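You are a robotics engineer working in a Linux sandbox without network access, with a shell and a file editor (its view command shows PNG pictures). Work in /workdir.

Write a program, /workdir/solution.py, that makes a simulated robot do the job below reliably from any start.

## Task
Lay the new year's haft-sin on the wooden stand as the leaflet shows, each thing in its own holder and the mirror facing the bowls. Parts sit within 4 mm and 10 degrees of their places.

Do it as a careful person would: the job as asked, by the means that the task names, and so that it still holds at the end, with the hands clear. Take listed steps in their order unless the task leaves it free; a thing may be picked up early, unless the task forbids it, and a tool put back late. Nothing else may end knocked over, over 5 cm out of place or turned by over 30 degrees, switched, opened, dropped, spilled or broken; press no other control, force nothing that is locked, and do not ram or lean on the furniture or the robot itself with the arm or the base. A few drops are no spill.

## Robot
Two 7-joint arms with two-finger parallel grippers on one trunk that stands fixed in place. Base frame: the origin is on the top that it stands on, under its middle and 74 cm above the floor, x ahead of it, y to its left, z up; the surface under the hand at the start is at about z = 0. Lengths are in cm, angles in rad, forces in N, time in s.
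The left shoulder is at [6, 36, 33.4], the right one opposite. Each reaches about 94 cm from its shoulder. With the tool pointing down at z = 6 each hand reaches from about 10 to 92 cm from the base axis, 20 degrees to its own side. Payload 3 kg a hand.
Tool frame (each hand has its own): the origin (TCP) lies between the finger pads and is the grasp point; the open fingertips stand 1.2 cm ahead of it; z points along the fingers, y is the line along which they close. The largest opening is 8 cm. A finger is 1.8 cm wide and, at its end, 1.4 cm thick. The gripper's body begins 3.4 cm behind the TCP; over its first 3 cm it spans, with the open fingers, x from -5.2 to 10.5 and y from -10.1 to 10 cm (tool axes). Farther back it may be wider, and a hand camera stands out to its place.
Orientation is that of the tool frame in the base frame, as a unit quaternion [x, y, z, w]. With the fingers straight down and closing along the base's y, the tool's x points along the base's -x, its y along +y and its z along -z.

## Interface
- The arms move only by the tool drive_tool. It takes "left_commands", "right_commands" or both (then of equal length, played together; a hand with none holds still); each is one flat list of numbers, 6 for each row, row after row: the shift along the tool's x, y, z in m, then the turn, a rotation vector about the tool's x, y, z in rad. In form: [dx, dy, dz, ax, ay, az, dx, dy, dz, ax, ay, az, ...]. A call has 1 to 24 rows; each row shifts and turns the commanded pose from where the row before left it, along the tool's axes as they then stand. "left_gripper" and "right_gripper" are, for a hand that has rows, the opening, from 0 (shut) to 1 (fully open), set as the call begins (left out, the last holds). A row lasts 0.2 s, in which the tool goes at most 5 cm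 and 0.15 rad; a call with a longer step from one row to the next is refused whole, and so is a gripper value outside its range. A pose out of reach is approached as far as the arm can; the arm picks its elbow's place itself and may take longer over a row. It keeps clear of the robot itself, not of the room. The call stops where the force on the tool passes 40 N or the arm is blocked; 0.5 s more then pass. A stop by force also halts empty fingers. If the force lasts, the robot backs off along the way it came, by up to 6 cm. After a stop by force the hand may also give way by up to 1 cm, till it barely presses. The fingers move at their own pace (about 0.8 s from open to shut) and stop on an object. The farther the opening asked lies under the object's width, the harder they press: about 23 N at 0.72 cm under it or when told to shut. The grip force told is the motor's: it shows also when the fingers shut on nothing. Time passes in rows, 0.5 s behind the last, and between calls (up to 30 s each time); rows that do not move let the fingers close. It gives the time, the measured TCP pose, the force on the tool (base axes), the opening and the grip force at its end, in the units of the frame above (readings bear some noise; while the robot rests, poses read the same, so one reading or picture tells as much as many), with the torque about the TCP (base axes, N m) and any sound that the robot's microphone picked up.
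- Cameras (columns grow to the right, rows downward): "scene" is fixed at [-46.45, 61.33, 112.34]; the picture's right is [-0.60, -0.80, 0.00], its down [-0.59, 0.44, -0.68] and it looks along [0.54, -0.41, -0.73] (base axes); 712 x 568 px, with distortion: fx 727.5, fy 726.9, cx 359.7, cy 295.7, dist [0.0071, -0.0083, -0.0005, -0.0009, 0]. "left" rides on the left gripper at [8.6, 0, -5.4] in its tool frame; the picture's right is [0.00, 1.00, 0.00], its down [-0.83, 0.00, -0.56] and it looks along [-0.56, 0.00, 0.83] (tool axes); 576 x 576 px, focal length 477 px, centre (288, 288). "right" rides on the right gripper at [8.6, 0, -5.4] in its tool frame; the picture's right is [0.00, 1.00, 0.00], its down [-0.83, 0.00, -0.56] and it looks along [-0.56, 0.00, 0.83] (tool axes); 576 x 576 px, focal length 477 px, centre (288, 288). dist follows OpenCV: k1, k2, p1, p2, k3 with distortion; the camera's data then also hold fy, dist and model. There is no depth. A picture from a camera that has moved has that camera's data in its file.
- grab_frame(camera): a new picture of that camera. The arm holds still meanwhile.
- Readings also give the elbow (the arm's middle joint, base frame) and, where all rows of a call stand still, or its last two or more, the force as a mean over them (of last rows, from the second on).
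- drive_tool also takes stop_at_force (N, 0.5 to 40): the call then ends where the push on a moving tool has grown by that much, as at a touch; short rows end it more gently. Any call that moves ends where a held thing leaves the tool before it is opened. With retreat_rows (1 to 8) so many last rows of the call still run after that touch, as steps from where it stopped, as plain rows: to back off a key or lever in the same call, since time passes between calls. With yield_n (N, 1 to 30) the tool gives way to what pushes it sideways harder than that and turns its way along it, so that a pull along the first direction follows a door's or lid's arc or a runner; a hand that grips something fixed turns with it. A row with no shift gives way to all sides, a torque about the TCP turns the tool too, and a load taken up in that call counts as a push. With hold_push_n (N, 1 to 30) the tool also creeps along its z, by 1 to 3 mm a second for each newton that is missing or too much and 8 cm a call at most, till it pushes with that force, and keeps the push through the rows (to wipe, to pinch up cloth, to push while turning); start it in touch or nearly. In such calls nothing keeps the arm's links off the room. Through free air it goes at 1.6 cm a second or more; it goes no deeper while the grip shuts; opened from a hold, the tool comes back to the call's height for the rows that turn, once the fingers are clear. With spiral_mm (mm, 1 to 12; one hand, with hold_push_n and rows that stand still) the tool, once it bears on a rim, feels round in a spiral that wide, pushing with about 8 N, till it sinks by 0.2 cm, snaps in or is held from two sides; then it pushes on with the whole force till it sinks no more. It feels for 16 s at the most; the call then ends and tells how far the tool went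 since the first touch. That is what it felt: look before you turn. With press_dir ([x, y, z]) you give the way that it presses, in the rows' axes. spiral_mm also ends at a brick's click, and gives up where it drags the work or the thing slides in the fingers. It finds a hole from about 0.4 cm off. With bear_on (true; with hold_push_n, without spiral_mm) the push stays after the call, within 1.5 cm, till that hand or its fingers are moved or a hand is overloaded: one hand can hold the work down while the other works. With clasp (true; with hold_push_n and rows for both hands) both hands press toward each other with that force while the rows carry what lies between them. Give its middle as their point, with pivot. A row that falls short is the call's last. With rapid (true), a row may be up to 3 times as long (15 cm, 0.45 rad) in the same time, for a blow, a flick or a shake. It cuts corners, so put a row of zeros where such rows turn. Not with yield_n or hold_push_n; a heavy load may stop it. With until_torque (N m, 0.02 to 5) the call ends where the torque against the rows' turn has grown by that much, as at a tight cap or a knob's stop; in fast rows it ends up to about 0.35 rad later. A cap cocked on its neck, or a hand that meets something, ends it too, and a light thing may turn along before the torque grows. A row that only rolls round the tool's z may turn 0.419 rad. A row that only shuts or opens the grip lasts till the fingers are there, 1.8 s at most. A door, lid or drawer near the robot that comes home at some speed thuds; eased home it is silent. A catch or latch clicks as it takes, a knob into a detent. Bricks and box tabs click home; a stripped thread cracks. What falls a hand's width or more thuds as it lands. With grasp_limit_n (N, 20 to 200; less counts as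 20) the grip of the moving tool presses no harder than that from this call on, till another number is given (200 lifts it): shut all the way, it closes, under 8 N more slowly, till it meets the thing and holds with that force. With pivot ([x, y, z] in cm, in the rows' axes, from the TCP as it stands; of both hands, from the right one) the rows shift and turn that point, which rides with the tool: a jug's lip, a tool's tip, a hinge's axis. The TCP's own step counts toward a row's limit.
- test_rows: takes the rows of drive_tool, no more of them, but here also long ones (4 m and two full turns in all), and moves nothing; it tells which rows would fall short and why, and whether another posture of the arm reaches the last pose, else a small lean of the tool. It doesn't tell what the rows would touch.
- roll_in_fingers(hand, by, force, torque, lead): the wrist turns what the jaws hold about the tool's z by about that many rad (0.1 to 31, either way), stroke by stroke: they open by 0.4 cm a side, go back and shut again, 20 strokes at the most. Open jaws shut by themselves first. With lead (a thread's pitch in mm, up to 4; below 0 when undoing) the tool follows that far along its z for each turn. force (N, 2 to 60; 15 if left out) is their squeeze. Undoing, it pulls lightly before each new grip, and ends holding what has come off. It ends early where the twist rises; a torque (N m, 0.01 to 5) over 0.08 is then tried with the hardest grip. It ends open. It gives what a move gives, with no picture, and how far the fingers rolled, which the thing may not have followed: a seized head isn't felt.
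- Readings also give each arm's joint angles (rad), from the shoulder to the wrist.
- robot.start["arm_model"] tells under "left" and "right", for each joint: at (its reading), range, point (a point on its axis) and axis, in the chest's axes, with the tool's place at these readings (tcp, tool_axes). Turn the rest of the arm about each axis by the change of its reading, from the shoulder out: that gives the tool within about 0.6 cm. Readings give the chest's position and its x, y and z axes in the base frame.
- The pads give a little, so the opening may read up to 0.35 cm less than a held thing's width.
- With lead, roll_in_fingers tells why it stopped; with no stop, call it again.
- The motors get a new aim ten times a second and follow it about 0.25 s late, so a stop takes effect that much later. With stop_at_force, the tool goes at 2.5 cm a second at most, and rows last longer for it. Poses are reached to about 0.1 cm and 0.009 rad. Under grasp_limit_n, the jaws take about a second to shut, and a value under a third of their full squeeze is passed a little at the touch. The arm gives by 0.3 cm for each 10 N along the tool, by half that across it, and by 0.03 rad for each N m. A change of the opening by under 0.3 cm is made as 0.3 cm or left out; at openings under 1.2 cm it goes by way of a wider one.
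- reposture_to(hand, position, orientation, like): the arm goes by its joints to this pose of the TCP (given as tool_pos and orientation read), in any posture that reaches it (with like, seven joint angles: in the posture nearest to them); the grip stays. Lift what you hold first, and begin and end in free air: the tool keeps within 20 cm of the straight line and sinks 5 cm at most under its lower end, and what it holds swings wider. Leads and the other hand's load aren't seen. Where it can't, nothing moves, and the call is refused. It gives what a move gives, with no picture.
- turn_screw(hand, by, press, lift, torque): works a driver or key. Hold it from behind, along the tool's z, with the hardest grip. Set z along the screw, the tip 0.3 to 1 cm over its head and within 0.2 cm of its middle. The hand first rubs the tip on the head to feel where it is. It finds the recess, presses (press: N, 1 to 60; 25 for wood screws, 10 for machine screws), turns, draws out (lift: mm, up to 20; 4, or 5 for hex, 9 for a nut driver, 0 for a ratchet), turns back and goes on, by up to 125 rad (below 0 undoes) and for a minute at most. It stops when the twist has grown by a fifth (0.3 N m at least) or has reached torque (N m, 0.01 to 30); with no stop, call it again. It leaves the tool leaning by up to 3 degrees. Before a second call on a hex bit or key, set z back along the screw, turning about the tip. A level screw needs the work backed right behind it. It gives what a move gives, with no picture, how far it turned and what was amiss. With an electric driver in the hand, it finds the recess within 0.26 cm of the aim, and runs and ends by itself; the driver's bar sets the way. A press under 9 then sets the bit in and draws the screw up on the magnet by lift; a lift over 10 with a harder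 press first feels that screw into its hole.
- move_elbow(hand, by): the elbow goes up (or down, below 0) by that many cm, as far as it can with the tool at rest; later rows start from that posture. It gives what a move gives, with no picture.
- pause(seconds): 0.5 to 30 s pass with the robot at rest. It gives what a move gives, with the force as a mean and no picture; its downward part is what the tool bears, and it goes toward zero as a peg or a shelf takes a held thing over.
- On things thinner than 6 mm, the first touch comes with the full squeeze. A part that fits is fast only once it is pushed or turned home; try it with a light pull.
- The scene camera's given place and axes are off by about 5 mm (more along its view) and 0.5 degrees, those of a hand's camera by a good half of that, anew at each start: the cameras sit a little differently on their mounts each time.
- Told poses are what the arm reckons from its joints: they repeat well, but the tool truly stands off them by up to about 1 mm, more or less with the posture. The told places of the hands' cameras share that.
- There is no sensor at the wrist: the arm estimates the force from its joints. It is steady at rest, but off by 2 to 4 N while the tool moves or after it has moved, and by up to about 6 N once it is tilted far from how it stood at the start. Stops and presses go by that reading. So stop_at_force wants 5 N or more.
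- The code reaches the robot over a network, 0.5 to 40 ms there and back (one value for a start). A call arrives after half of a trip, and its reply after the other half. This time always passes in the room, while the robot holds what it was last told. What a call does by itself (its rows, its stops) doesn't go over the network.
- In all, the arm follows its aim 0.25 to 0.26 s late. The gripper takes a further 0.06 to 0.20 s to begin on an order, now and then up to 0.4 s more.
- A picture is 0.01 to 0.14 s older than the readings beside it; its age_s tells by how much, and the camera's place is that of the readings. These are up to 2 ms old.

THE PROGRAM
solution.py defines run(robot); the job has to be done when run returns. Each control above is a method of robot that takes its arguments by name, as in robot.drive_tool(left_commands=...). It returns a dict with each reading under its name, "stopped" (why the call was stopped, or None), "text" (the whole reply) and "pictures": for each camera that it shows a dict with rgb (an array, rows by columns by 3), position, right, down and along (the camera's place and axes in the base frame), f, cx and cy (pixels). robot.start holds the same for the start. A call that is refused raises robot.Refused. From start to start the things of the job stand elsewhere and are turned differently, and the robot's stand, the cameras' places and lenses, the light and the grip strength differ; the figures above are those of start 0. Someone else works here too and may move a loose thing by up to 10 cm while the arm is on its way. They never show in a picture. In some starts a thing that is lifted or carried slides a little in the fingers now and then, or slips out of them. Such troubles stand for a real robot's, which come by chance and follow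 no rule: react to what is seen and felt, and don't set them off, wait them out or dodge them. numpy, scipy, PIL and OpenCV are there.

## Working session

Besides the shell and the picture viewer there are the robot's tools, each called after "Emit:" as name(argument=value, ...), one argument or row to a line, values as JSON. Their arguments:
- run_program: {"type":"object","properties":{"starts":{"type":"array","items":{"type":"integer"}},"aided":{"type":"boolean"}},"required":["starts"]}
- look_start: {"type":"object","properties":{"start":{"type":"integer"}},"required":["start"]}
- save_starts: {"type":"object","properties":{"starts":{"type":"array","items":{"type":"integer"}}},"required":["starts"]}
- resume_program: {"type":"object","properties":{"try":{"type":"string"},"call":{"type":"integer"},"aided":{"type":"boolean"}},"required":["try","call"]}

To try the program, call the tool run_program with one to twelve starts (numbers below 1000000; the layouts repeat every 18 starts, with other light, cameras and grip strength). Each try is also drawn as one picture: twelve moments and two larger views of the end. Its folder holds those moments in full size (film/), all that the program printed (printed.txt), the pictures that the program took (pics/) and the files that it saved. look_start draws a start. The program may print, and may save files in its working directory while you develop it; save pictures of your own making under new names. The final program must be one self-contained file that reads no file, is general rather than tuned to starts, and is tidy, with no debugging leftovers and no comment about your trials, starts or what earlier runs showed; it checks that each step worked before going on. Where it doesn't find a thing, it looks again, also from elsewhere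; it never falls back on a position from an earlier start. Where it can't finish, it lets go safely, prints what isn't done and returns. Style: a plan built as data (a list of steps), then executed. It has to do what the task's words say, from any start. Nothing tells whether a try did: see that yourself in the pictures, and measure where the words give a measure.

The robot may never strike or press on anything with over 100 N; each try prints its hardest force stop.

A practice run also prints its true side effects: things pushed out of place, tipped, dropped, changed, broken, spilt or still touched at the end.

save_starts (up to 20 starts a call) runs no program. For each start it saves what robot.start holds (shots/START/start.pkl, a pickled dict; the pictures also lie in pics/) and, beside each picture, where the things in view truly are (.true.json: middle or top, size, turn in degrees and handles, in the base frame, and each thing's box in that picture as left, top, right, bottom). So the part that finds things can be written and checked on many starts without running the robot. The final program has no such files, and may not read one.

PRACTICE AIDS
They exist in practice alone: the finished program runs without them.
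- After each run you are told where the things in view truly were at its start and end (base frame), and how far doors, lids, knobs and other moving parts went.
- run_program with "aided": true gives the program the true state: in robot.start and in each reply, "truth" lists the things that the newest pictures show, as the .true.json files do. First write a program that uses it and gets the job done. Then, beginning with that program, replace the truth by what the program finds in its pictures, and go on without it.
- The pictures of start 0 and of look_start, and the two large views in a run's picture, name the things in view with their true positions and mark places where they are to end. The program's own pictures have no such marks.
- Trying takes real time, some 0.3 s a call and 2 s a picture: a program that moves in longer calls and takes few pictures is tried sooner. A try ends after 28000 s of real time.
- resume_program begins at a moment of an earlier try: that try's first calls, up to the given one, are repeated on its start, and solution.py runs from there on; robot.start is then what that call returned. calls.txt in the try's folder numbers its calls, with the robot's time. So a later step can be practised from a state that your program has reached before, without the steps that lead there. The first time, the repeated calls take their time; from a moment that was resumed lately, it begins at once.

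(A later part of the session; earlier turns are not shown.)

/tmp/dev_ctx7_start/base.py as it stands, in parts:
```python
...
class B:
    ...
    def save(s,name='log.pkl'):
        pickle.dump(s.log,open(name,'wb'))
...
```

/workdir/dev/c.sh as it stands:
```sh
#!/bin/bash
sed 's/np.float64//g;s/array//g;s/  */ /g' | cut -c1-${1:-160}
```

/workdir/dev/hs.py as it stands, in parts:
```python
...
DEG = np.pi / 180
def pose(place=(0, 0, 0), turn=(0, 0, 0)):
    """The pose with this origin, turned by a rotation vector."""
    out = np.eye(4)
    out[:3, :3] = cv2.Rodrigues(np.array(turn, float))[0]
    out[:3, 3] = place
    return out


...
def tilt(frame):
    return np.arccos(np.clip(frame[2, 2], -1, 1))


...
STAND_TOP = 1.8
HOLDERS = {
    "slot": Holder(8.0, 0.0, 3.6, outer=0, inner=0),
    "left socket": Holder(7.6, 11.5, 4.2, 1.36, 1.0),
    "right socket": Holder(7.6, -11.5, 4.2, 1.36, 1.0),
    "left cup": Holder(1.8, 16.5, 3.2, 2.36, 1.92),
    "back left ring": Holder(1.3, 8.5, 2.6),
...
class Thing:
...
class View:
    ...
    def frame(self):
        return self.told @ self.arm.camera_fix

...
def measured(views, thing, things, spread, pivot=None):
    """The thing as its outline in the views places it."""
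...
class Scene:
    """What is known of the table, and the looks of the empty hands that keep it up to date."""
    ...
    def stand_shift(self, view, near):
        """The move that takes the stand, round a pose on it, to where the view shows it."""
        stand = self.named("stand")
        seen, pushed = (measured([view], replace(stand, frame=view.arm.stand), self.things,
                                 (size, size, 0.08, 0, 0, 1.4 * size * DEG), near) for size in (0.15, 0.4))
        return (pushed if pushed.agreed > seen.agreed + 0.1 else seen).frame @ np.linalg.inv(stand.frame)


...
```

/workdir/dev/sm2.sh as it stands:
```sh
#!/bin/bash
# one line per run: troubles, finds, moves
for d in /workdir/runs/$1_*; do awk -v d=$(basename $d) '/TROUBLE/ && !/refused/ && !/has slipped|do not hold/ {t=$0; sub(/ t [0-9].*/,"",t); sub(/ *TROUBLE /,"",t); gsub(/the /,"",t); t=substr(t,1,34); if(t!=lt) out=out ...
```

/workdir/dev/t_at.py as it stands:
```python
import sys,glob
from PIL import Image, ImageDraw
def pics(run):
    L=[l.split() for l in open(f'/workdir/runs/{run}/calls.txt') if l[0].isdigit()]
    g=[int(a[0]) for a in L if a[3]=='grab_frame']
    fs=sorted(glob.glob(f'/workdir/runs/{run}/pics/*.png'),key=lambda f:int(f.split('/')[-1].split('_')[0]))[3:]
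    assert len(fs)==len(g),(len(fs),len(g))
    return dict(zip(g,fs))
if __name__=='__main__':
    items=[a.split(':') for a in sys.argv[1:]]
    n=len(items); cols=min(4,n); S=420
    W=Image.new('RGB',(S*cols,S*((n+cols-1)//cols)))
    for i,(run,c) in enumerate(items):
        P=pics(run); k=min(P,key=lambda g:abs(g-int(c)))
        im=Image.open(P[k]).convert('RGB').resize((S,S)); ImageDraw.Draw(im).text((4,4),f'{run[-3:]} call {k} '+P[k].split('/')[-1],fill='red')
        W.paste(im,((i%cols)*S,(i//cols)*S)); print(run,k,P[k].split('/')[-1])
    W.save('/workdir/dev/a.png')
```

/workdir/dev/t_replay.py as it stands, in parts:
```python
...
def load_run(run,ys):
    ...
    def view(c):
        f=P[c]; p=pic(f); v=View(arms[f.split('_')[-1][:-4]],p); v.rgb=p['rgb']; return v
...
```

```bash
cd /workdir && cp dev/hs.py solution.py; dev/sm2.sh 047; python3 - <<'E'
def load(r):
    L=[l.split() for l in open(f'/workdir/runs/{r}/calls.txt') if l[0].isdigit()]
    return [(int(a[0]),float(a[1]),a[3]) for a in L]
L=load('046_start303')
i=0
while i<len(L):
    if L[i][2]=='drive_tool':
        j=i
        while j<len(L) and L[j][2]=='drive_tool': j+=1
        if j-i>=3: print(L[i][0],' '.join('%.1f'%(L[k][1]-L[k-1][1]) for k in range(i,j)))
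        i=j
    else: i+=1
E
grep -n "class Arm" -A105 dev/hs.py | sed -n 12,106p | cut -d- -f2-
```

```text
047_start303 VERDICT ok [33.2, -10.0, 2.1] END t 1088.3 cpu 93 views 113 MB 482
     | doubt ['candle'] | right hand did not arrive: stopped F0/0 | left hand did not arrive: stopped  F0/0
77 1.0 2.5 1.3 2.1 4.2 1.1
90 1.8 1.5 4.6 0.9
98 1.1 1.1 1.8
113 0.9 2.5 1.0 1.3 2.7 0.8
121 1.8 1.5 4.4 1.2 0.9 1.9
139 0.9 2.5 1.1 1.7 3.2 2.9 1.0
148 1.2 1.6 4.4 0.9 0.9 1.7
167 0.9 2.6 1.6 1.5 3.3 3.2 0.8
180 2.4 1.5 2.6 6.9 1.2
188 1.1 0.9 1.9
207 0.9 2.6 1.4 2.7 5.5 1.6
215 1.5 1.5 3.7
219 0.9 1.0 1.7
237 0.9 2.5 1.6 2.4 3.7 3.5 1.4
246 1.4 1.7 3.6 1.0 0.9 1.9
278 0.9 2.5 1.9 2.5 4.7 1.6
286 2.1 1.5 4.1 0.9 0.9 1.7
309 0.9 2.5 1.5 2.5 5.3 1.6
317 3.4 1.5 4.3 1.0 0.9 1.7
339 0.9 2.6 1.4 1.5 3.7 3.5 0.9
348 1.5 1.5 3.6 0.9 1.0 1.9
366 0.9 2.5 1.6 1.8 4.3 1.0
374 1.6 1.5 3.6 1.0 0.9 1.9
394 0.9 2.5 1.6 1.4 4.7 0.8
402 1.4 1.5 3.8 0.9 1.1 1.7
420 1.0 2.5 1.4 1.8 4.9 1.0
428 1.4 1.5 2.3 6.1 0.9 1.1 1.9
449 1.1 2.5 1.5 1.7 4.7 4.5 1.1
458 1.5 1.5 2.3 15.6 1.3 1.0 1.9
    @property
    def tool(self):
        turn = Rotation.from_quat(self.readings[self.side + "_orientation"]).as_rotvec()
        return pose(self.readings[self.side + "_tool_pos"], turn)

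    @property
    def joints(self):
        return np.array(self.readings[self.side + "_joint angles"])

    @property
    def gap(self):
        return self.readings[self.side + "_finger_gap"]

    def call(self, control, **arguments):
        try:
            reply = getattr(self.robot, control)(**arguments)
        except self.robot.Refused as refusal:
            raise Trouble(f"the {self.side} arm refused a move: {refusal}") from None
        self.readings.update(reply)
        return reply

    def rows(self, path, stride, swing):
        """Rows that take the tool through the poses, each no longer than stride and swing."""
        rows, at = [], self.tool
        for target, longest in zip(path, np.broadcast_to(stride, len(path))):
            shift, turn = target[:3, 3] - at[:3, 3], turn_between(at, target)
            count = int(max(np.linalg.norm(shift) / longest, np.linalg.norm(turn) / swing)) + 1
            for _ in range(count):
                rows.append([*(shift / count @ at[:3, :3] / 100), *(turn / count)])
                at = shifted(at @ pose(turn=turn / count), shift / count)
        return np.array(rows)

    def drive(self, path, stride=4.0, swing=0.13, gap=None, **options):
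        """Move the tool through the poses; gives the reason if the robot stopped on the way."""
        rows = self.rows(path, stride, swing)
        if gap is not None:
            options[self.side + "_gripper"] = min(gap / 8, 1.0)
        for part in np.array_split(rows, -(-len(rows) // 24)):
            reply = self.call("drive_tool", **{self.side + "_commands": part.ravel().tolist()}, **options)
            if reply["stopped"]:
                return reply["stopped"]
        return None

    def move(self, path, **options):
        """Move through free air; anything but arriving is trouble."""
        stopped = self.drive(path, **options)
        miss = np.linalg.norm(path[-1][:3, 3] - self.tool[:3, 3])
        if stopped or miss > 0.6:
            self.chain.balks.append(self.tool)
            raise Trouble(f"the {self.side} hand did not arrive: {stopped or f'{miss:.1f} cm short'}")

    def can_follow(self, path):
        """Ask the robot whether its own joints would keep to the path."""
        rows = self.rows(path, stride=100, swing=2).ravel().tolist()
        try:
            return "fall short" not in self.robot.test_rows(**{self.side + "_commands": rows})["text"]
        except self.robot.Refused:
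            return False

    def set_gap(self, gap):
        self.call("drive_tool", **{self.side + "_commands": [0.0] * 6,
                                   self.side + "_gripper": float(np.clip(gap / 8, 0, 1))})

    def swing(self, postures):
        """Go by the joints through the postures, in legs that are nearly straight; tells whether it did."""
        postures = np.vstack([self.joints, postures])
        tools = self.chain.forward(postures)[0]

        def bend(values):
            return np.abs(values - np.linspace(values[0], values[-1], len(values))).max()

        at = 0
        while at < len(postures) - 1:
            at = max(last for last in range(at + 1, len(postures))
                     if bend(tools[at:last + 1, :3, 3]) < 9.0 and bend(postures[at:last + 1]) < 0.03)
            turn = Rotation.from_matrix(tools[at, :3, :3]).as_quat()
            try:
                if self.call("reposture_to", hand=self.side, position=tools[at, :3, 3].tolist(),
                             orientation=turn.tolist(), like=postures[at].tolist())["stopped"]:
                    return False
            except Trouble:
                return False
        return True


def joint_ways(start, end):
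    """Postures along ways between two: straight, by a raised arm, and with some joints ahead of the rest."""
    first, half, last = (np.r_[q[0], RAISED, q[6]] for q in (start, (start + end) / 2, end))
    leading = [np.isin(np.arange(7), joints) for joints in ([], [1], [4, 5], [1, 4, 5])]
    roundabout = [[np.where(out, first, start), first, last, np.where(back, last, end)]
                  for out, back in product(leading, leading)]
    for lift in np.outer([0, -0.2, -0.45], leading[1]):
        roundabout += [[np.r_[start[0], end[1:]] + lift, end + lift],
                       [start + lift, np.r_[end[0], start[1:]] + lift]]
    return [np.vstack([np.linspace(a, b, int(np.abs(a - b).max() / 0.08) + 2)[1:]
```

```bash
cd /workdir && grep -n "TROUBLE" runs/047_start303/trace.txt | dev/c.sh 220; cat > solution.py <<'E'
def run(robot):
    s = robot.start
    print(s.get("stopped"))
    print(s.get("text", "")[:900])
E
```

```text
3: TROUBLE doubt ['candle']
40: TROUBLE the right hand did not arrive: stopped in row 7 (right hand): the held thing left the tool; the commanded pose is now the measured one t 282.2 call 190
67: TROUBLE the left hand did not arrive: stopped in row 5 (left hand): the held thing left the tool; the commanded pose is now the measured one t 493.1 call 311
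```

Emit:
resume_program(
  try="046_start303",
  call=461,
)

```text
start 303: the program ran to its end; ended at 771 s after 0 calls; force stops 1, the hardest at 40 N; side effects: hs coin is still touched; picture: runs/048_start303/film.png
truly, at the start (base frame, cm): sumac bowl middle [10.9, -21.0, 2.3], turned 44.0 degrees; samanu bowl middle [31.1, 35.7, 2.0], turned -138.0 degrees; coin bowl middle [17.1, -45.8, 2.0], turned -99.0 degrees; oleaster bowl middle [11.4, 13.5, 2.4], turned -44.0 degrees; vinegar bowl middle [39.1, -57.7, 1.8], turned 149.0 degrees; garlic bowl middle [32.4, -46.4, 2.9], turned 164.0 degrees; wheatgrass bowl middle [48.7, 38.5, 4.4], turned -36.0 degrees; small apple middle [56.4, 14.5, 2.6], turned 45.0 degrees; brass mirror middle [43.2, 20.7, 9.1], turned -103.0 degrees; red taper candle middle [41.7, 27.7, 6.3], turned -103.0 degrees; blue wooden egg middle [48.9, -37.0, 2.7], turned 50.0 degrees; red taper candle middle [38.8, 15.1, 6.3], turned -103.0 degrees; yellow wooden egg middle [49.1, -24.1, 2.7], turned -63.0 degrees; leaflet middle [64.4, -33.7, 13.3], turned -89.0 degrees; candle holder middle [41.4, 21.1, 1.4], turned -103.0 degrees; wooden stand middle [33.2, -10.0, 2.1], turned -90.0 degrees
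truly, at the end (base frame, cm): samanu bowl middle [26.8, -2.1, 3.8], turned 62.0 degrees; coin bowl middle [26.4, -10.2, 3.9], turned 83.0 degrees; oleaster bowl middle [26.9, -18.1, 4.2], turned -39.0 degrees; vinegar bowl middle [27.5, -26.0, 3.6], turned -159.0 degrees; garlic bowl middle [34.4, -1.5, 4.7], turned -25.0 degrees; wheatgrass bowl middle [34.3, -10.1, 6.2], turned -116.0 degrees; small apple middle [34.5, -18.5, 4.4], turned -39.0 degrees; brass mirror middle [41.2, -10.0, 10.1], turned -89.0 degrees; red taper candle middle [40.8, -21.5, 7.3], turned -139.0 degrees; blue wooden egg middle [35.0, 6.4, 4.5], turned 126.0 degrees; red taper candle middle [40.8, 1.5, 7.3], turned -114.0 degrees; yellow wooden egg middle [34.9, -26.6, 4.5], turned -157.0 degrees; wooden stand middle [33.2, -10.0, 2.1], turned -90.0 degrees; candle holder middle [41.4, 21.1, 1.4], turned -103.0 degrees; egg rest middle [43.0, -41.5, 1.0], turned -90.0 degrees; leaflet middle [64.4, -33.7, 13.3], turned -89.0 degrees
stopped in row 1 (right hand): it sank and bears again, or is held from two sides; the commanded pose is now the measured one
time: 771.3
left_tool_pos: [9.72, 88.53, 38.59]
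left_orientation: [-0.364, 0.928, -0.072, -0.034]
left_ft_force: [0.3, -2.0, 0.2]
left_mean force: [0.27, -1.99, 0.21]
left_wrist_torque: [0.24, 0.01, -0.14]
left_finger_gap: 8.01
left_grasp_force: 0.1
left_joint angles: [-1.262, 0.0, -0.239, 1.899, 0.002, 1.403, -0.752]
left_elbow: [6.61, 44.31, 64.98]
right_tool_pos: [26.43, -10.15, 5.23]
right_orientation: [0.863, -0.305, 0.384, 0.122]
right_ft_force: [0.4, -0.2, -1.8]
right_mean force: [-0.98, 0.11, 0.0]
right_wrist_torque: [0.05, -0.16, 0.08]
right_finger_gap: 5.46
right_grasp_force: 31.5
right_joint angles: [2.616, 0.831, -1.079, 2.77, 0.108, 0.45, -1.063]
right_elbow: [-12.8, -16.71, 51.79]
right joints allow a turn about the tool's z of: [1.396, -3.316]
the right tool went since the first touch: [-0.15, -0.2, 0.02]
chest position: [0.0, -0.01, 33.41]
chest axes: [[1.0, 0.0, 0.0], [0
```

```bash
cd /workdir && cp dev/hs.py solution.py && ls -d runs/048* && cat runs/048*/printed.txt | cut -c1-600
```

```text
runs/048_start303
stopped in row 1 (right hand): it sank and bears again, or is held from two sides; the commanded pose is now the measured one
time: 771.3
left_tool_pos: [9.72, 88.53, 38.59]
left_orientation: [-0.364, 0.928, -0.072, -0.034]
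left_ft_force: [0.3, -2.0, 0.2]
left_mean force: [0.27, -1.99, 0.21]
left_wrist_torque: [0.24, 0.01, -0.14]
left_finger_gap: 8.01
left_grasp_force: 0.1
left_joint angles: [-1.262, 0.0, -0.239, 1.899, 0.002, 1.403, -0.752]
left_elbow: [6.61, 44.31, 64.98]
right_tool_pos: [26.43, -10.15, 5.23]
right_orientation: [0.863, -0.305, 0.384, 0.122]
right_ft_force: [0.4, -0.2, -1.8]
right_mean force: [-0.98, 0.11, 0.0]
right_wrist_torque: [0.05, -0.16, 0.08]
right_finger_gap: 5.46
right_grasp_force: 31.5
right_joint angles: [2.616, 0.831, -1.079, 2.77, 0.108, 0.45, -1.063]
right_elbow: [-12.8, -16.71, 51.79]
right joints allow a turn about the tool's z of: [1.396, -3.316]
the right tool went since the first touch: [-0.15, -0.2, 0.02]
chest position: [0.0, -0.01, 33.41]
chest axes: [[1.0, 0.0, 0.0], [0
```

```bash
cd /workdir && cat > solution.py <<'E'
def run(robot):
    s = robot.start
    print(s.get("stopped"), s["right_tool_pos"], s["right_ft_force"])
E
```

```text
(no output)
```

Emit:
resume_program(
  try="046_start303",
  call=460,
)

```text
start 303: the program ran to its end; ended at 756 s after 0 calls; force stops 1, the hardest at 40 N; side effects: hs coin is still touched; picture: runs/049_start303/film.png
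truly, at the start (base frame, cm): sumac bowl middle [10.9, -21.0, 2.3], turned 44.0 degrees; samanu bowl middle [31.1, 35.7, 2.0], turned -138.0 degrees; coin bowl middle [17.1, -45.8, 2.0], turned -99.0 degrees; oleaster bowl middle [11.4, 13.5, 2.4], turned -44.0 degrees; vinegar bowl middle [39.1, -57.7, 1.8], turned 149.0 degrees; garlic bowl middle [32.4, -46.4, 2.9], turned 164.0 degrees; wheatgrass bowl middle [48.7, 38.5, 4.4], turned -36.0 degrees; small apple middle [56.4, 14.5, 2.6], turned 45.0 degrees; brass mirror middle [43.2, 20.7, 9.1], turned -103.0 degrees; red taper candle middle [41.7, 27.7, 6.3], turned -103.0 degrees; blue wooden egg middle [48.9, -37.0, 2.7], turned 50.0 degrees; red taper candle middle [38.8, 15.1, 6.3], turned -103.0 degrees; yellow wooden egg middle [49.1, -24.1, 2.7], turned -63.0 degrees; leaflet middle [64.4, -33.7, 13.3], turned -89.0 degrees; candle holder middle [41.4, 21.1, 1.4], turned -103.0 degrees; wooden stand middle [33.2, -10.0, 2.1], turned -90.0 degrees
truly, at the end (base frame, cm): samanu bowl middle [26.8, -2.1, 3.8], turned 62.0 degrees; coin bowl middle [26.5, -10.0, 4.3], turned 81.0 degrees; oleaster bowl middle [26.9, -18.0, 4.2], turned -39.0 degrees; vinegar bowl middle [27.5, -26.0, 3.6], turned -159.0 degrees; garlic bowl middle [34.4, -1.5, 4.7], turned -25.0 degrees; wheatgrass bowl middle [34.3, -10.1, 6.2], turned -116.0 degrees; small apple middle [34.5, -18.5, 4.4], turned -39.0 degrees; brass mirror middle [41.2, -10.0, 10.1], turned -90.0 degrees; red taper candle middle [40.9, -21.5, 7.3], turned -139.0 degrees; blue wooden egg middle [35.1, 6.4, 4.5], turned 126.0 degrees; red taper candle middle [40.8, 1.5, 7.3], turned -114.0 degrees; yellow wooden egg middle [34.9, -26.6, 4.5],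 turned -157.0 degrees; wooden stand middle [33.2, -10.0, 2.1], turned -90.0 degrees; candle holder middle [41.4, 21.1, 1.4], turned -103.0 degrees; egg rest middle [43.0, -41.5, 1.0], turned -90.0 degrees; leaflet middle [64.4, -33.7, 13.3], turned -89.0 degrees
stopped in row 9 (right hand): the force on the tool changed by as much as was asked; the commanded pose now lies on the row's line, as far along as the tool got [26.6, -9.96, 5.68] [-1.0, -0.6, -2.5]
```

```bash
cd /workdir && cp dev/hs.py solution.py
```

```text
(no output)
```

```bash
cd /workdir && python3 - <<'E'
def load(r):
    L=[l.split() for l in open(f'/workdir/runs/{r}/calls.txt') if l[0].isdigit()]
    return [(int(a[0]),float(a[1]),a[3]) for a in L]
for r in ('046_start303','047_start303','045_start213'):
    L=load(r); out=[]; t=0
    for n,tt,c in L[:78]:
        if c=='grab_frame': out.append('G')
        elif c!='pause': out.append('%s%.1f'%(c[0],tt-t)+(f'#{n}' if n%10==0 else ''))
        t=tt
    print(r,' '.join(out))
L=load('046_start303'); out=[]
for a,b in zip(L[78:],L[79:]):
    if b[2]=='reposture_to': out.append(('%d:'%b[0] if a[2]!='reposture_to' else '')+'%.1f'%(b[1]-a[1]))
print(' '.join(out))
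E
```

```text
046_start303 d1.4 d1.5 r3.4 r1.4 r2.4 r2.3 r2.6 r2.6 G r2.2 G r3.2 G r2.0 G r3.4#20 r3.0 r1.8 G r1.4 G r3.1 G r1.9 G r5.3 G r1.9 G r3.2#40 G r1.8 G r4.1 r3.2 r3.3 r2.1 r1.3#50 G r2.0 G r3.2 G r2.1 G r11.5 r1.7 r2.6 r0.9 r3.4 r0.8 r2.9 r1.1 t0.0#70 G d2.6 d0.7 G d1.0 d2.5
047_start303 d1.3 d1.6 r2.8 r1.4 r2.2 r2.9 r2.6 r1.8 G r1.3 G r2.9 G r1.8 G r3.4#20 r3.5 r1.8 G r1.3 G r3.8 G r1.7 G r4.2 G r1.8 G r3.1#40 G r1.8 G r3.8 r2.5 r3.3 r2.1 r1.2#50 G r1.9 G r3.1 G r2.0 G r8.1 r1.0 r2.8 r0.9 r2.6 r0.8 r3.0 r1.0 t0.0#70 G r3.4 r1.2 r3.3 r3.6 r1.8
045_start213 d1.3 d1.1 r2.9 r2.0 r3.3 r2.7 r2.8 r2.8 r1.7 G r2.2 r2.0 G r2.1 r3.0 G r2.1#20 r1.6 G r3.4 r2.0 r2.1 G r2.1 G r3.0 G r1.9 G r4.5 G r1.8 G r3.2 G r1.8 G r3.9#50 r2.6 r3.3 r2.1 r1.2 G r2.0 G r3.1#60 G r2.0 G r8.4 r1.7 r2.8 r0.9 r2.6#70 r0.8 r2.9 r1.1 t0.0 G d2.5 d0.7
83:3.9 4.0 2.3 94:2.1 3.1 2.9 3.5 105:1.9 131:2.4 158:2.5 1.1 174:3.6 2.0 185:3.0 0.9 2.3 195:3.7 2.7 3.6 1.3 1.5 218:1.7 226:2.1 2.9 2.8 2.6 256:2.5 259:3.2 262:5.2 265:4.6 2.6 3.2 1.0 2.5 1.1 296:3.0 2.1 3.3 0.8 2.8 1.0 327:2.0 1.9 2.2 3.3 1.2 358:2.3 384:3.3 2.5 2.2 412:2.8 439:2.2 2.7 2.0 469:3.5 472:3.1 475:5.2 478:7.2 482:2.3 485:3.4 488:4.5 491:11.3 1.6 2.8 2.9
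```

```bash
cd /workdir && cat > solution.py <<'E'
def run(robot):
    s = robot.start
    print(s.get("stopped"), s["right_tool_pos"], s["left_tool_pos"])
E
```

```text
(no output)
```

Emit:
resume_program(
  try="046_start303",
  call=183,
)

```text
start 303: the program ran to its end; ended at 292 s after 0 calls; force stops 0; side effects: hs sprouts is still touched; picture: runs/050_start303/film.png
truly, at the start (base frame, cm): sumac bowl middle [10.9, -21.0, 2.3], turned 44.0 degrees; samanu bowl middle [31.1, 35.7, 2.0], turned -138.0 degrees; coin bowl middle [17.1, -45.8, 2.0], turned -99.0 degrees; oleaster bowl middle [11.4, 13.5, 2.4], turned -44.0 degrees; vinegar bowl middle [39.1, -57.7, 1.8], turned 149.0 degrees; garlic bowl middle [32.4, -46.4, 2.9], turned 164.0 degrees; wheatgrass bowl middle [48.7, 38.5, 4.4], turned -36.0 degrees; small apple middle [56.4, 14.5, 2.6], turned 45.0 degrees; brass mirror middle [43.2, 20.7, 9.1], turned -103.0 degrees; red taper candle middle [41.7, 27.7, 6.3], turned -103.0 degrees; blue wooden egg middle [48.9, -37.0, 2.7], turned 50.0 degrees; red taper candle middle [38.8, 15.1, 6.3], turned -103.0 degrees; yellow wooden egg middle [49.1, -24.1, 2.7], turned -63.0 degrees; leaflet middle [64.4, -33.7, 13.3], turned -89.0 degrees; candle holder middle [41.4, 21.1, 1.4], turned -103.0 degrees; wooden stand middle [33.2, -10.0, 2.1], turned -90.0 degrees
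truly, at the end (base frame, cm): sumac bowl middle [10.9, -21.0, 2.3], turned 44.0 degrees; coin bowl middle [17.1, -45.8, 2.0], turned -99.0 degrees; vinegar bowl middle [39.1, -57.7, 1.8], turned 149.0 degrees; garlic bowl middle [32.4, -46.4, 2.9], turned 164.0 degrees; wheatgrass bowl middle [34.3, -10.1, 6.2], turned -116.0 degrees; small apple middle [56.4, 14.5, 2.6], turned 45.0 degrees; brass mirror middle [41.2, -10.0, 10.1], turned -90.0 degrees; red taper candle middle [40.8, -21.5, 7.3], turned -140.0 degrees; blue wooden egg middle [48.9, -37.0, 2.7], turned 50.0 degrees; red taper candle middle [40.8, 1.5, 7.3], turned -114.0 degrees; yellow wooden egg middle [49.1, -24.1, 2.7], turned -63.0 degrees; wooden stand middle [33.2, -10.0, 2.1], turned -90.0 degrees; candle holder middle [41.4, 21.1, 1.4], turned -103.0 degrees; egg rest middle [43.0, -41.5, 1.0], turned -90.0 degrees; leaflet middle [64.4, -33.7, 13.3], turned -89.0 degrees
stopped in row 1 (right hand): it sank and bears again, or is held from two sides; the commanded pose is now the measured one [34.06, -9.9, 5.18] [46.03, 1.88, 19.32]
```

```bash
cd /workdir && cp solution.py dev/x_tell.py && cp dev/hs.py solution.py
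```

```text
(no output)
```

```bash
cd /workdir && cp dev/x_tell.py solution.py
```

```text
(no output)
```

Emit:
resume_program(
  try="046_start303",
  call=326,
)

```text
start 303: the program ran to its end; ended at 542 s after 0 calls; force stops 0; side effects: none; picture: runs/051_start303/film.png
truly, at the start (base frame, cm): sumac bowl middle [10.9, -21.0, 2.3], turned 44.0 degrees; samanu bowl middle [31.1, 35.7, 2.0], turned -138.0 degrees; coin bowl middle [17.1, -45.8, 2.0], turned -99.0 degrees; oleaster bowl middle [11.4, 13.5, 2.4], turned -44.0 degrees; vinegar bowl middle [39.1, -57.7, 1.8], turned 149.0 degrees; garlic bowl middle [32.4, -46.4, 2.9], turned 164.0 degrees; wheatgrass bowl middle [48.7, 38.5, 4.4], turned -36.0 degrees; small apple middle [56.4, 14.5, 2.6], turned 45.0 degrees; brass mirror middle [43.2, 20.7, 9.1], turned -103.0 degrees; red taper candle middle [41.7, 27.7, 6.3], turned -103.0 degrees; blue wooden egg middle [48.9, -37.0, 2.7], turned 50.0 degrees; red taper candle middle [38.8, 15.1, 6.3], turned -103.0 degrees; yellow wooden egg middle [49.1, -24.1, 2.7], turned -63.0 degrees; leaflet middle [64.4, -33.7, 13.3], turned -89.0 degrees; candle holder middle [41.4, 21.1, 1.4], turned -103.0 degrees; wooden stand middle [33.2, -10.0, 2.1], turned -90.0 degrees
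truly, at the end (base frame, cm): sumac bowl middle [10.9, -21.0, 2.3], turned 44.0 degrees; samanu bowl middle [31.1, 35.7, 2.0], turned -138.0 degrees; coin bowl middle [17.1, -45.8, 2.0], turned -99.0 degrees; oleaster bowl middle [11.4, 13.5, 2.4], turned -44.0 degrees; vinegar bowl middle [39.1, -57.7, 1.8], turned 149.0 degrees; garlic bowl middle [34.4, -1.5, 4.7], turned -29.0 degrees; wheatgrass bowl middle [34.3, -10.1, 6.2], turned -116.0 degrees; small apple middle [34.5, -18.5, 4.4], turned -39.0 degrees; brass mirror middle [41.2, -10.0, 10.1], turned -90.0 degrees; red taper candle middle [40.8, -21.5, 7.3], turned -140.0 degrees; blue wooden egg middle [35.1, 6.4, 4.5], turned 118.0 degrees; red taper candle middle [40.8, 1.5, 7.3], turned -114.0 degrees; yellow wooden egg middle [34.9, -26.6, 4.5], turned -159.0 degrees; candle holder middle [41.4, 21.1, 1.4], turned -103.0 degrees; wooden stand middle [33.2, -10.0, 2.1], turned -90.0 degrees
None [35.45, 7.6, 29.96] [9.83, 88.51, 38.56]
```

```bash
cd /workdir && cp dev/hs.py solution.py
```

```text
(no output)
```

```bash
cd /workdir && cp dev/x_tell.py solution.py
```

```text
(no output)
```

Emit:
resume_program(
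  try="046_start303",
  call=431,
)

```text
start 303: the program ran to its end; ended at 707 s after 0 calls; force stops 0; side effects: hs oleaster is still touched; picture: runs/052_start303/film.png
truly, at the start (base frame, cm): sumac bowl middle [10.9, -21.0, 2.3], turned 44.0 degrees; samanu bowl middle [31.1, 35.7, 2.0], turned -138.0 degrees; coin bowl middle [17.1, -45.8, 2.0], turned -99.0 degrees; oleaster bowl middle [11.4, 13.5, 2.4], turned -44.0 degrees; vinegar bowl middle [39.1, -57.7, 1.8], turned 149.0 degrees; garlic bowl middle [32.4, -46.4, 2.9], turned 164.0 degrees; wheatgrass bowl middle [48.7, 38.5, 4.4], turned -36.0 degrees; small apple middle [56.4, 14.5, 2.6], turned 45.0 degrees; brass mirror middle [43.2, 20.7, 9.1], turned -103.0 degrees; red taper candle middle [41.7, 27.7, 6.3], turned -103.0 degrees; blue wooden egg middle [48.9, -37.0, 2.7], turned 50.0 degrees; red taper candle middle [38.8, 15.1, 6.3], turned -103.0 degrees; yellow wooden egg middle [49.1, -24.1, 2.7], turned -63.0 degrees; leaflet middle [64.4, -33.7, 13.3], turned -89.0 degrees; candle holder middle [41.4, 21.1, 1.4], turned -103.0 degrees; wooden stand middle [33.2, -10.0, 2.1], turned -90.0 degrees
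truly, at the end (base frame, cm): coin bowl middle [17.1, -45.8, 2.0], turned -99.0 degrees; oleaster bowl middle [26.8, -18.0, 4.2], turned -40.0 degrees; vinegar bowl middle [27.5, -26.0, 3.6], turned -153.0 degrees; small apple middle [34.5, -18.5, 4.4], turned -39.0 degrees; brass mirror middle [41.2, -10.0, 10.1], turned -90.0 degrees; red taper candle middle [40.8, -21.5, 7.3], turned -140.0 degrees; red taper candle middle [40.8, 1.5, 7.3], turned -114.0 degrees; yellow wooden egg middle [34.9, -26.6, 4.5], turned -159.0 degrees; wooden stand middle [33.2, -10.0, 2.1], turned -90.0 degrees; egg rest middle [43.0, -41.5, 1.0], turned -90.0 degrees; leaflet middle [64.4, -33.7, 13.3], turned -89.0 degrees; candle holder middle [41.4, 21.1, 1.4], turned -103.0 degrees
stopped in row 1 (right hand): it sank and bears again, or is held from two sides; the commanded pose is now the measured one [26.99, -17.88, 5.13] [9.71, 88.5, 38.56]
```

```bash
cd /workdir && cp dev/hs.py solution.py
```

```text
(no output)
```

```bash
cd /workdir && cp dev/x_tell.py solution.py
```

```text
(no output)
```

Emit:
resume_program(
  try="046_start303",
  call=451,
)

```text
start 303: the program ran to its end; ended at 738 s after 0 calls; force stops 0; side effects: hs coin is still touched; picture: runs/053_start303/film.png
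truly, at the start (base frame, cm): sumac bowl middle [10.9, -21.0, 2.3], turned 44.0 degrees; samanu bowl middle [31.1, 35.7, 2.0], turned -138.0 degrees; coin bowl middle [17.1, -45.8, 2.0], turned -99.0 degrees; oleaster bowl middle [11.4, 13.5, 2.4], turned -44.0 degrees; vinegar bowl middle [39.1, -57.7, 1.8], turned 149.0 degrees; garlic bowl middle [32.4, -46.4, 2.9], turned 164.0 degrees; wheatgrass bowl middle [48.7, 38.5, 4.4], turned -36.0 degrees; small apple middle [56.4, 14.5, 2.6], turned 45.0 degrees; brass mirror middle [43.2, 20.7, 9.1], turned -103.0 degrees; red taper candle middle [41.7, 27.7, 6.3], turned -103.0 degrees; blue wooden egg middle [48.9, -37.0, 2.7], turned 50.0 degrees; red taper candle middle [38.8, 15.1, 6.3], turned -103.0 degrees; yellow wooden egg middle [49.1, -24.1, 2.7], turned -63.0 degrees; leaflet middle [64.4, -33.7, 13.3], turned -89.0 degrees; candle holder middle [41.4, 21.1, 1.4], turned -103.0 degrees; wooden stand middle [33.2, -10.0, 2.1], turned -90.0 degrees
truly, at the end (base frame, cm): sumac bowl middle [27.5, 6.0, 4.1], turned 32.0 degrees; samanu bowl middle [26.8, -2.1, 3.8], turned 62.0 degrees; coin bowl middle [17.1, -45.8, 2.0], turned -99.0 degrees; oleaster bowl middle [26.8, -18.0, 4.2], turned -40.0 degrees; vinegar bowl middle [27.5, -26.0, 3.6], turned -153.0 degrees; garlic bowl middle [34.4, -1.5, 4.7], turned -29.0 degrees; wheatgrass bowl middle [34.3, -10.1, 6.2], turned -116.0 degrees; small apple middle [34.5, -18.5, 4.4], turned -39.0 degrees; brass mirror middle [41.2, -10.0, 10.1], turned -90.0 degrees; red taper candle middle [40.8, -21.5, 7.3], turned -140.0 degrees; blue wooden egg middle [35.1, 6.4, 4.5], turned 118.0 degrees; red taper candle middle [40.8, 1.5, 7.3], turned -114.0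 degrees; egg rest middle [43.0, -41.5, 1.0], turned -90.0 degrees; wooden stand middle [33.2, -10.0, 2.1], turned -90.0 degrees
None [17.15, -45.82, 3.35] [9.71, 88.5, 38.56]
```

```bash
cd /workdir && cp dev/hs.py solution.py
```

```text
(no output)
```

```bash
cd /workdir && cmp solution.py dev/hs.py && echo same
```

```text
same
```

Emit:
run_program(
  starts=[305,306,307,308,309,310],
)

```text
start 305: the program ran to its end; ended at 1377 s after 793 calls; force stops 0; side effects: none; picture: runs/054_start305/film.png
truly, at the start (base frame, cm): samanu bowl middle [29.2, 19.1, 2.0], turned -112.0 degrees; coin bowl middle [26.3, -53.6, 2.0], turned -179.0 degrees; oleaster bowl middle [27.2, 31.7, 2.4], turned 77.0 degrees; vinegar bowl middle [22.9, -40.3, 1.8], turned 148.0 degrees; garlic bowl middle [16.0, -23.3, 2.9], turned 83.0 degrees; wheatgrass bowl middle [11.2, 7.0, 4.4], turned 28.0 degrees; small apple middle [37.6, 41.5, 2.6], turned 119.0 degrees; brass mirror middle [52.5, 13.8, 9.1], turned -96.0 degrees; red taper candle middle [50.1, 20.6, 6.3], turned -96.0 degrees; blue wooden egg middle [50.1, -23.0, 2.7], turned -8.0 degrees; red taper candle middle [48.9, 7.7, 6.3], turned -96.0 degrees; yellow wooden egg middle [44.6, -54.0, 2.7], turned -165.0 degrees; leaflet middle [64.7, -36.9, 13.3], turned -91.0 degrees; egg rest middle [43.0, -41.5, 1.0], turned -90.0 degrees; candle holder middle [50.7, 14.0, 1.4], turned -96.0 degrees; wooden stand middle [33.2, -10.0, 2.1], turned -90.0 degrees
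truly, at the end (base frame, cm): sumac bowl middle [27.6, 6.0, 4.1], turned -99.0 degrees; samanu bowl middle [26.8, -2.1, 3.8], turned -115.0 degrees; coin bowl middle [26.5, -10.0, 3.8], turned -23.0 degrees; oleaster bowl middle [26.7, -17.9, 4.2], turned -115.0 degrees; vinegar bowl middle [27.5, -25.9, 3.6], turned 128.0 degrees; garlic bowl middle [34.6, -1.5, 4.7], turned 175.0 degrees; wheatgrass bowl middle [34.3, -10.0, 6.2], turned 149.0 degrees; small apple middle [34.5, -18.6, 4.4], turned 43.0 degrees; brass mirror middle [41.1, -10.0, 10.1], turned -90.0 degrees; red taper candle middle [40.8, -21.5, 7.3], turned -167.0 degrees; blue wooden egg middle [34.9, 6.6, 4.5], turned 4.0 degrees; red taper candle middle [40.8, 1.5, 7.3], turned -108.0 degrees; yellow wooden egg middle [35.0, -26.5, 4.5], turned -124.0 degrees

start 306: the program ran to its end; ended at 874 s after 531 calls; force stops 0; side effects: none; picture: runs/054_start306/film.png
truly, at the start (base frame, cm): sumac bowl middle [16.3, -22.8, 2.3], turned -127.0 degrees; samanu bowl middle [30.3, 47.8, 2.0], turned -42.0 degrees; coin bowl middle [23.1, -37.1, 2.0], turned 31.0 degrees; oleaster bowl middle [53.4, 34.6, 2.4], turned -94.0 degrees; vinegar bowl middle [12.2, 6.7, 1.8], turned 22.0 degrees; garlic bowl middle [28.0, -18.9, 2.9], turned -2.0 degrees; wheatgrass bowl middle [56.0, 17.1, 4.4], turned 66.0 degrees; small apple middle [17.6, 51.6, 2.6], turned 153.0 degrees; brass mirror middle [43.4, 42.4, 9.1], turned -100.0 degrees; red taper candle middle [41.6, 49.4, 6.3], turned -100.0 degrees; blue wooden egg middle [40.5, -33.9, 2.7], turned 58.0 degrees; red taper candle middle [39.3, 36.6, 6.3], turned -100.0 degrees; yellow wooden egg middle [30.4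, -29.0, 2.7], turned 10.0 degrees; leaflet middle [61.2, -17.0, 13.3], turned -81.0 degrees; candle holder middle [41.6, 42.7, 1.4], turned -100.0 degrees; egg rest middle [43.0, -21.5, 1.0], turned -90.0 degrees
truly, at the end (base frame, cm): sumac bowl middle [27.5, 26.0, 4.1], turned -103.0 degrees; samanu bowl middle [26.8, 17.9, 3.8], turned -102.0 degrees; coin bowl middle [26.5, 9.9, 3.8], turned -143.0 degrees; oleaster bowl middle [26.7, 2.0, 4.2], turned 110.0 degrees; vinegar bowl middle [27.6, -6.0, 3.6], turned -17.0 degrees; garlic bowl middle [34.6, 18.6, 4.7], turned 2.0 degrees; wheatgrass bowl middle [34.2, 10.0, 6.2], turned -153.0 degrees; small apple middle [34.6, 1.5, 4.4], turned -30.0 degrees; brass mirror middle [41.2, 10.0, 10.1], turned -90.0 degrees; red taper candle middle [40.8, -1.5, 7.3], turned -160.0 degrees; blue wooden egg middle [34.9, 26.5, 4.5], turned 66.0 degrees; red taper candle middle [40.8, 21.5, 7.3], turned -112.0 degrees; yellow wooden egg middle [35.0, -6.6, 4.5], turned 30.0 degrees

start 307: the program ran to its end; ended at 932 s after 551 calls; force stops 0; side effects: none; picture: runs/054_start307/film.png
truly, at the start (base frame, cm): sumac bowl middle [35.7, -37.8, 2.3], turned 8.0 degrees; coin bowl middle [15.0, -50.7, 2.0], turned 41.0 degrees; oleaster bowl middle [54.3, -5.5, 2.4], turned 155.0 degrees; vinegar bowl middle [45.7, -57.4, 1.8], turned 76.0 degrees; garlic bowl middle [21.4, -38.4, 2.9], turned -179.0 degrees; wheatgrass bowl middle [15.4, 2.8, 4.4], turned 23.0 degrees; small apple middle [25.4, 40.1, 2.6], turned -170.0 degrees; brass mirror middle [42.6, 23.8, 9.1], turned -65.0 degrees; red taper candle middle [37.2, 28.5, 6.3], turned -65.0 degrees; blue wooden egg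 middle [48.7, -16.5, 2.7], turned 69.0 degrees; red taper candle middle [42.6, 16.7, 6.3], turned -65.0 degrees; yellow wooden egg middle [44.8, -44.6, 3.3], turned -97.0 degrees; leaflet middle [65.7, -44.6, 13.3], turned -91.0 degrees; egg rest middle [45.3, -40.8, 1.0], turned -97.0 degrees; candle holder middle [40.9, 23.1, 1.4], turned -65.0 degrees; wooden stand middle [33.2, -10.0, 2.1], turned -90.0 degrees
truly, at the end (base frame, cm): sumac bowl middle [27.5, 6.0, 4.1], turned 160.0 degrees; samanu bowl middle [26.9, -2.1, 3.8], turned 58.0 degrees; coin bowl middle [26.4, -10.1, 3.8], turned -127.0 degrees; oleaster bowl middle [26.7, -17.9, 4.2], turned 19.0 degrees; vinegar bowl middle [27.5, -26.1, 3.6], turned 144.0 degrees; garlic bowl middle [34.5, -1.5, 4.7], turned -3.0 degrees; wheatgrass bowl middle [34.2, -10.0, 6.2], turned 138.0 degrees; small apple middle [34.6, -18.5, 4.4], turned 45.0 degrees; blue wooden egg middle [35.1, 6.4, 4.6], turned 68.0 degrees; yellow wooden egg middle [35.0, -26.6, 4.5], turned -50.0 degrees

start 308: the program ran to its end; ended at 1024 s after 623 calls; force stops 0; side effects: none; picture: runs/054_start308/film.png
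truly, at the start (base frame, cm): sumac bowl middle [10.4, -13.2, 2.3], turned 91.0 degrees; samanu bowl middle [50.0, 27.9, 2.0], turned -50.0 degrees; coin bowl middle [44.0, -37.0, 2.0], turned 57.0 degrees; oleaster bowl middle [22.8, 40.2, 2.4], turned -146.0 degrees; vinegar bowl middle [31.2, -36.3, 1.8], turned 39.0 degrees; garlic bowl middle [6.5, -22.9, 2.9], turned 175.0 degrees; wheatgrass bowl middle [52.4, 9.4, 4.4], turned -26.0 degrees; small apple middle [25.3, 54.8, 2.6], turned 14.0 degrees; brass mirror middle [46.1, 44.8, 9.1], turned -89.0 degrees; red taper candle middle [42.9, 51.2, 6.3], turned -89.0 degrees; blue wooden egg middle [28.2, -17.2, 2.7], turned -30.0 degrees; red taper candle middle [43.2, 38.2, 6.3], turned -89.0 degrees; yellow wooden egg middle [33.0, -25.2, 2.7], turned 92.0 degrees; leaflet middle [65.3, -25.4, 13.3], turned -86.0 degrees; candle holder middle [44.3, 44.7, 1.4], turned -89.0 degrees; egg rest middle [43.0, -21.5, 1.0], turned -90.0 degrees
truly, at the end (base frame, cm): sumac bowl middle [27.6, 26.0, 4.1], turned 52.0 degrees; samanu bowl middle [26.8, 18.0, 3.8], turned -34.0 degrees; coin bowl middle [26.4, 10.1, 3.8], turned 162.0 degrees; oleaster bowl middle [26.7, 2.0, 4.2], turned 22.0 degrees; vinegar bowl middle [27.6, -6.0, 3.6], turned -25.0 degrees; garlic bowl middle [34.5, 18.4, 4.7], turned -103.0 degrees; wheatgrass bowl middle [34.3, 10.0, 6.2], turned 119.0 degrees; small apple middle [34.6, 1.4, 4.4], turned -167.0 degrees; brass mirror middle [41.2, 10.0, 10.1], turned -90.0 degrees; red taper candle middle [40.8, -1.5, 7.3], turned -164.0 degrees; blue wooden egg middle [35.1, 26.5, 4.5], turned 38.0 degrees; red taper candle middle [40.8, 21.5, 7.3], turned -113.0 degrees; yellow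 wooden egg middle [35.0, -6.6, 4.5], turned 92.0 degrees

start 309: the program ran to its end; ended at 829 s after 500 calls; force stops 0; side effects: none; picture: runs/054_start309/film.png
truly, at the start (base frame, cm): sumac bowl middle [19.3, -23.6, 2.3], turned -63.0 degrees; samanu bowl middle [55.6, 26.2, 2.0], turned 176.0 degrees; coin bowl middle [13.4, 3.5, 2.0], turned -150.0 degrees; oleaster bowl middle [43.3, 71.7, 2.4], turned 78.0 degrees; garlic bowl middle [41.7, -24.0, 2.9], turned 132.0 degrees; wheatgrass bowl middle [67.7, 48.0, 4.4], turned -144.0 degrees; small apple middle [14.7, 47.6, 2.6], turned -109.0 degrees; brass mirror middle [42.3, 52.5, 9.1], turned -105.0 degrees; red taper candle middle [41.0, 59.6, 6.3], turned -105.0 degrees; blue wooden egg middle [23.1, -6.9, 2.7], turned -33.0 degrees; red taper candle middle [37.7, 47.0, 6.3], turned -105.0 degrees; yellow wooden egg middle [49.0, -8.6, 2.7], turned 70.0 degrees; leaflet middle [65.1, -8.1, 13.3], turned -86.0 degrees; candle holder middle [40.5, 53.0, 1.4], turned -105.0 degrees; egg rest middle [43.0, -11.5, 1.0], turned -90.0 degrees; wooden stand middle [33.2, 20.0, 2.1], turned -90.0 degrees
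truly, at the end (base frame, cm): sumac bowl middle [27.6, 36.0, 4.1], turned -42.0 degrees; samanu bowl middle [26.9, 28.1, 3.8], turned -144.0 degrees; coin bowl middle [26.4, 20.1, 3.8], turned -162.0 degrees; oleaster bowl middle [26.8, 12.1, 4.2], turned 166.0 degrees; vinegar bowl middle [27.5, 4.0, 3.6], turned 45.0 degrees; garlic bowl middle [34.5, 28.6, 4.7], turned -136.0 degrees; wheatgrass bowl middle [34.2, 20.1, 6.2], turned -64.0 degrees; small apple middle [34.4, 11.5, 4.4], turned 59.0 degrees; brass mirror middle [41.2, 20.0, 10.1], turned -90.0 degrees; red taper candle middle [40.8, 8.5, 7.3], turned 154.0 degrees; blue wooden egg middle [35.0, 36.6, 4.5], turned 46.0 degrees; red taper candle middle [40.8, 31.5, 7.3], turned -128.0 degrees; yellow wooden egg middle [35.1, 3.5, 4.5], turned 94.0 degrees

start 310: the program ran to its end; ended at 1079 s after 654 calls; force stops 0; side effects: none; picture: runs/054_start310/film.png
truly, at the start (base frame, cm): sumac bowl middle [29.5, -18.7, 2.3], turned -83.0 degrees; samanu bowl middle [26.2, 43.5, 2.0], turned 97.0 degrees; coin bowl middle [8.7, -18.2, 2.0], turned 58.0 degrees; oleaster bowl middle [12.8, 13.2, 2.4], turned -57.0 degrees; vinegar bowl middle [42.3, -36.9, 1.8], turned 118.0 degrees; garlic bowl middle [30.6, -31.2, 2.9], turned -15.0 degrees; wheatgrass bowl middle [58.2, 27.9, 4.4], turned 138.0 degrees; small apple middle [41.0, 62.2, 2.6], turned -171.0 degrees; brass mirror middle [43.5, 43.4, 9.1], turned -84.0 degrees; red taper candle middle [39.8, 49.6, 6.3], turned -84.0 degrees; blue wooden egg middle [54.1, 2.1, 2.7], turned -15.0 degrees; red taper candle middle [41.1, 36.7, 6.3], turned -84.0 degrees; yellow wooden egg middle [17.4, -11.5, 2.7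], turned -145.0 degrees; candle holder middle [41.7, 43.3, 1.4], turned -84.0 degrees; leaflet middle [60.5, -27.9, 13.3], turned -84.0 degrees; egg rest middle [43.0, -21.5, 1.0], turned -90.0 degrees
truly, at the end (base frame, cm): sumac bowl middle [27.4, 26.1, 4.1], turned -143.0 degrees; samanu bowl middle [26.8, 18.0, 3.8], turned 37.0 degrees; coin bowl middle [26.5, 10.0, 3.8], turned 110.0 degrees; oleaster bowl middle [26.7, 2.0, 4.2], turned -97.0 degrees; vinegar bowl middle [27.5, -5.9, 3.6], turned -174.0 degrees; garlic bowl middle [34.4, 18.5, 4.7], turned 83.0 degrees; wheatgrass bowl middle [34.1, 9.9, 6.2], turned -103.0 degrees; small apple middle [34.6, 1.3, 4.4], turned 45.0 degrees; brass mirror middle [41.2, 10.0, 10.1], turned -90.0 degrees; red taper candle middle [40.8, -1.5, 7.3], turned -156.0 degrees; blue wooden egg middle [35.0, 26.6, 4.5], turned 6.0 degrees; red taper candle middle [40.8, 21.5, 7.3], turned -108.0 degrees; yellow wooden egg middle [35.0, -6.4, 4.5], turned -145.0 degrees
```

```bash
cd /workdir/dev && export OMP_NUM_THREADS=1 OPENBLAS_NUM_THREADS=1; for d in ../runs/054_*; do echo -n "$(basename $d):[$(cat $d/printed.txt)] "; done; echo; cat > t_end.py <<'E'
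from t_replay import *
import types,io,contextlib
for d in sorted(glob.glob('/workdir/runs/046_*')+glob.glob('/workdir/runs/054_*')):
    L=[l.split() for l in open(d+'/calls.txt') if l[0].isdigit()]
    ev=[]
    for i,(a,b) in enumerate(zip(L,L[1:])):
        if a[3]=='pause' and b[3]!='grab_frame':
            n=0
            while L[i+1+n][3]=='drive_tool': n+=1
            ev.append((int(a[0]),'put back' if n>=5 else 'hand empty'))
    print(d[-3:],len(L),ev)
with contextlib.redirect_stdout(io.StringIO()): cs,view,stand=load_run('054_start307',-10.0)
sc=types.SimpleNamespace(things=[stand],named=lambda n:stand)
ims=[view(c).rgb for c in (cs[-4],cs[-3],cs[-1])]
for name,h in (('mirror','slot'),('candle','left socket'),('candle','right socket')):
    goal=stand.frame@pose((HOLDERS[h].x,HOLDERS[h].y,STAND_TOP)); V=[view(c) for c in cs[-4:]]
    for v in V: v.told=np.linalg.inv(Scene.stand_shift(sc,v,goal))@v.told
    th=Thing(name,goal); s=measured(V,th,[stand],(0.6,0.6,0.5,0.12,0.12,0),pose(th.middle))
    print(h,'off',s.middle-th.middle,'tilt %.1f'%(tilt(s.frame)/DEG),'agreed %.2f'%s.agreed)
Image.fromarray(np.hstack([cv2.resize(i,(440,440)) for i in ims])).save('a.png')
E
python3 t_end.py
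```

```text
054_start305:[] 054_start306:[] 054_start307:[] 054_start308:[] 054_start309:[] 054_start310:[] 
214 690 []
300 516 []
301 621 [(255, 'hand empty')]
302 599 []
303 494 []
304 545 []
305 793 [(150, 'hand empty')]
306 527 []
307 551 []
308 615 []
309 500 []
310 650 [(303, 'put back')]
slot off [ 0.04  0.04 -0.06] tilt 0.3 agreed 0.65
left socket off [ 0.04 -0.05 -0.14] tilt 0.6 agreed 0.60
right socket off [ 0.16 -0.06 -0.01] tilt 1.2 agreed 0.60
```

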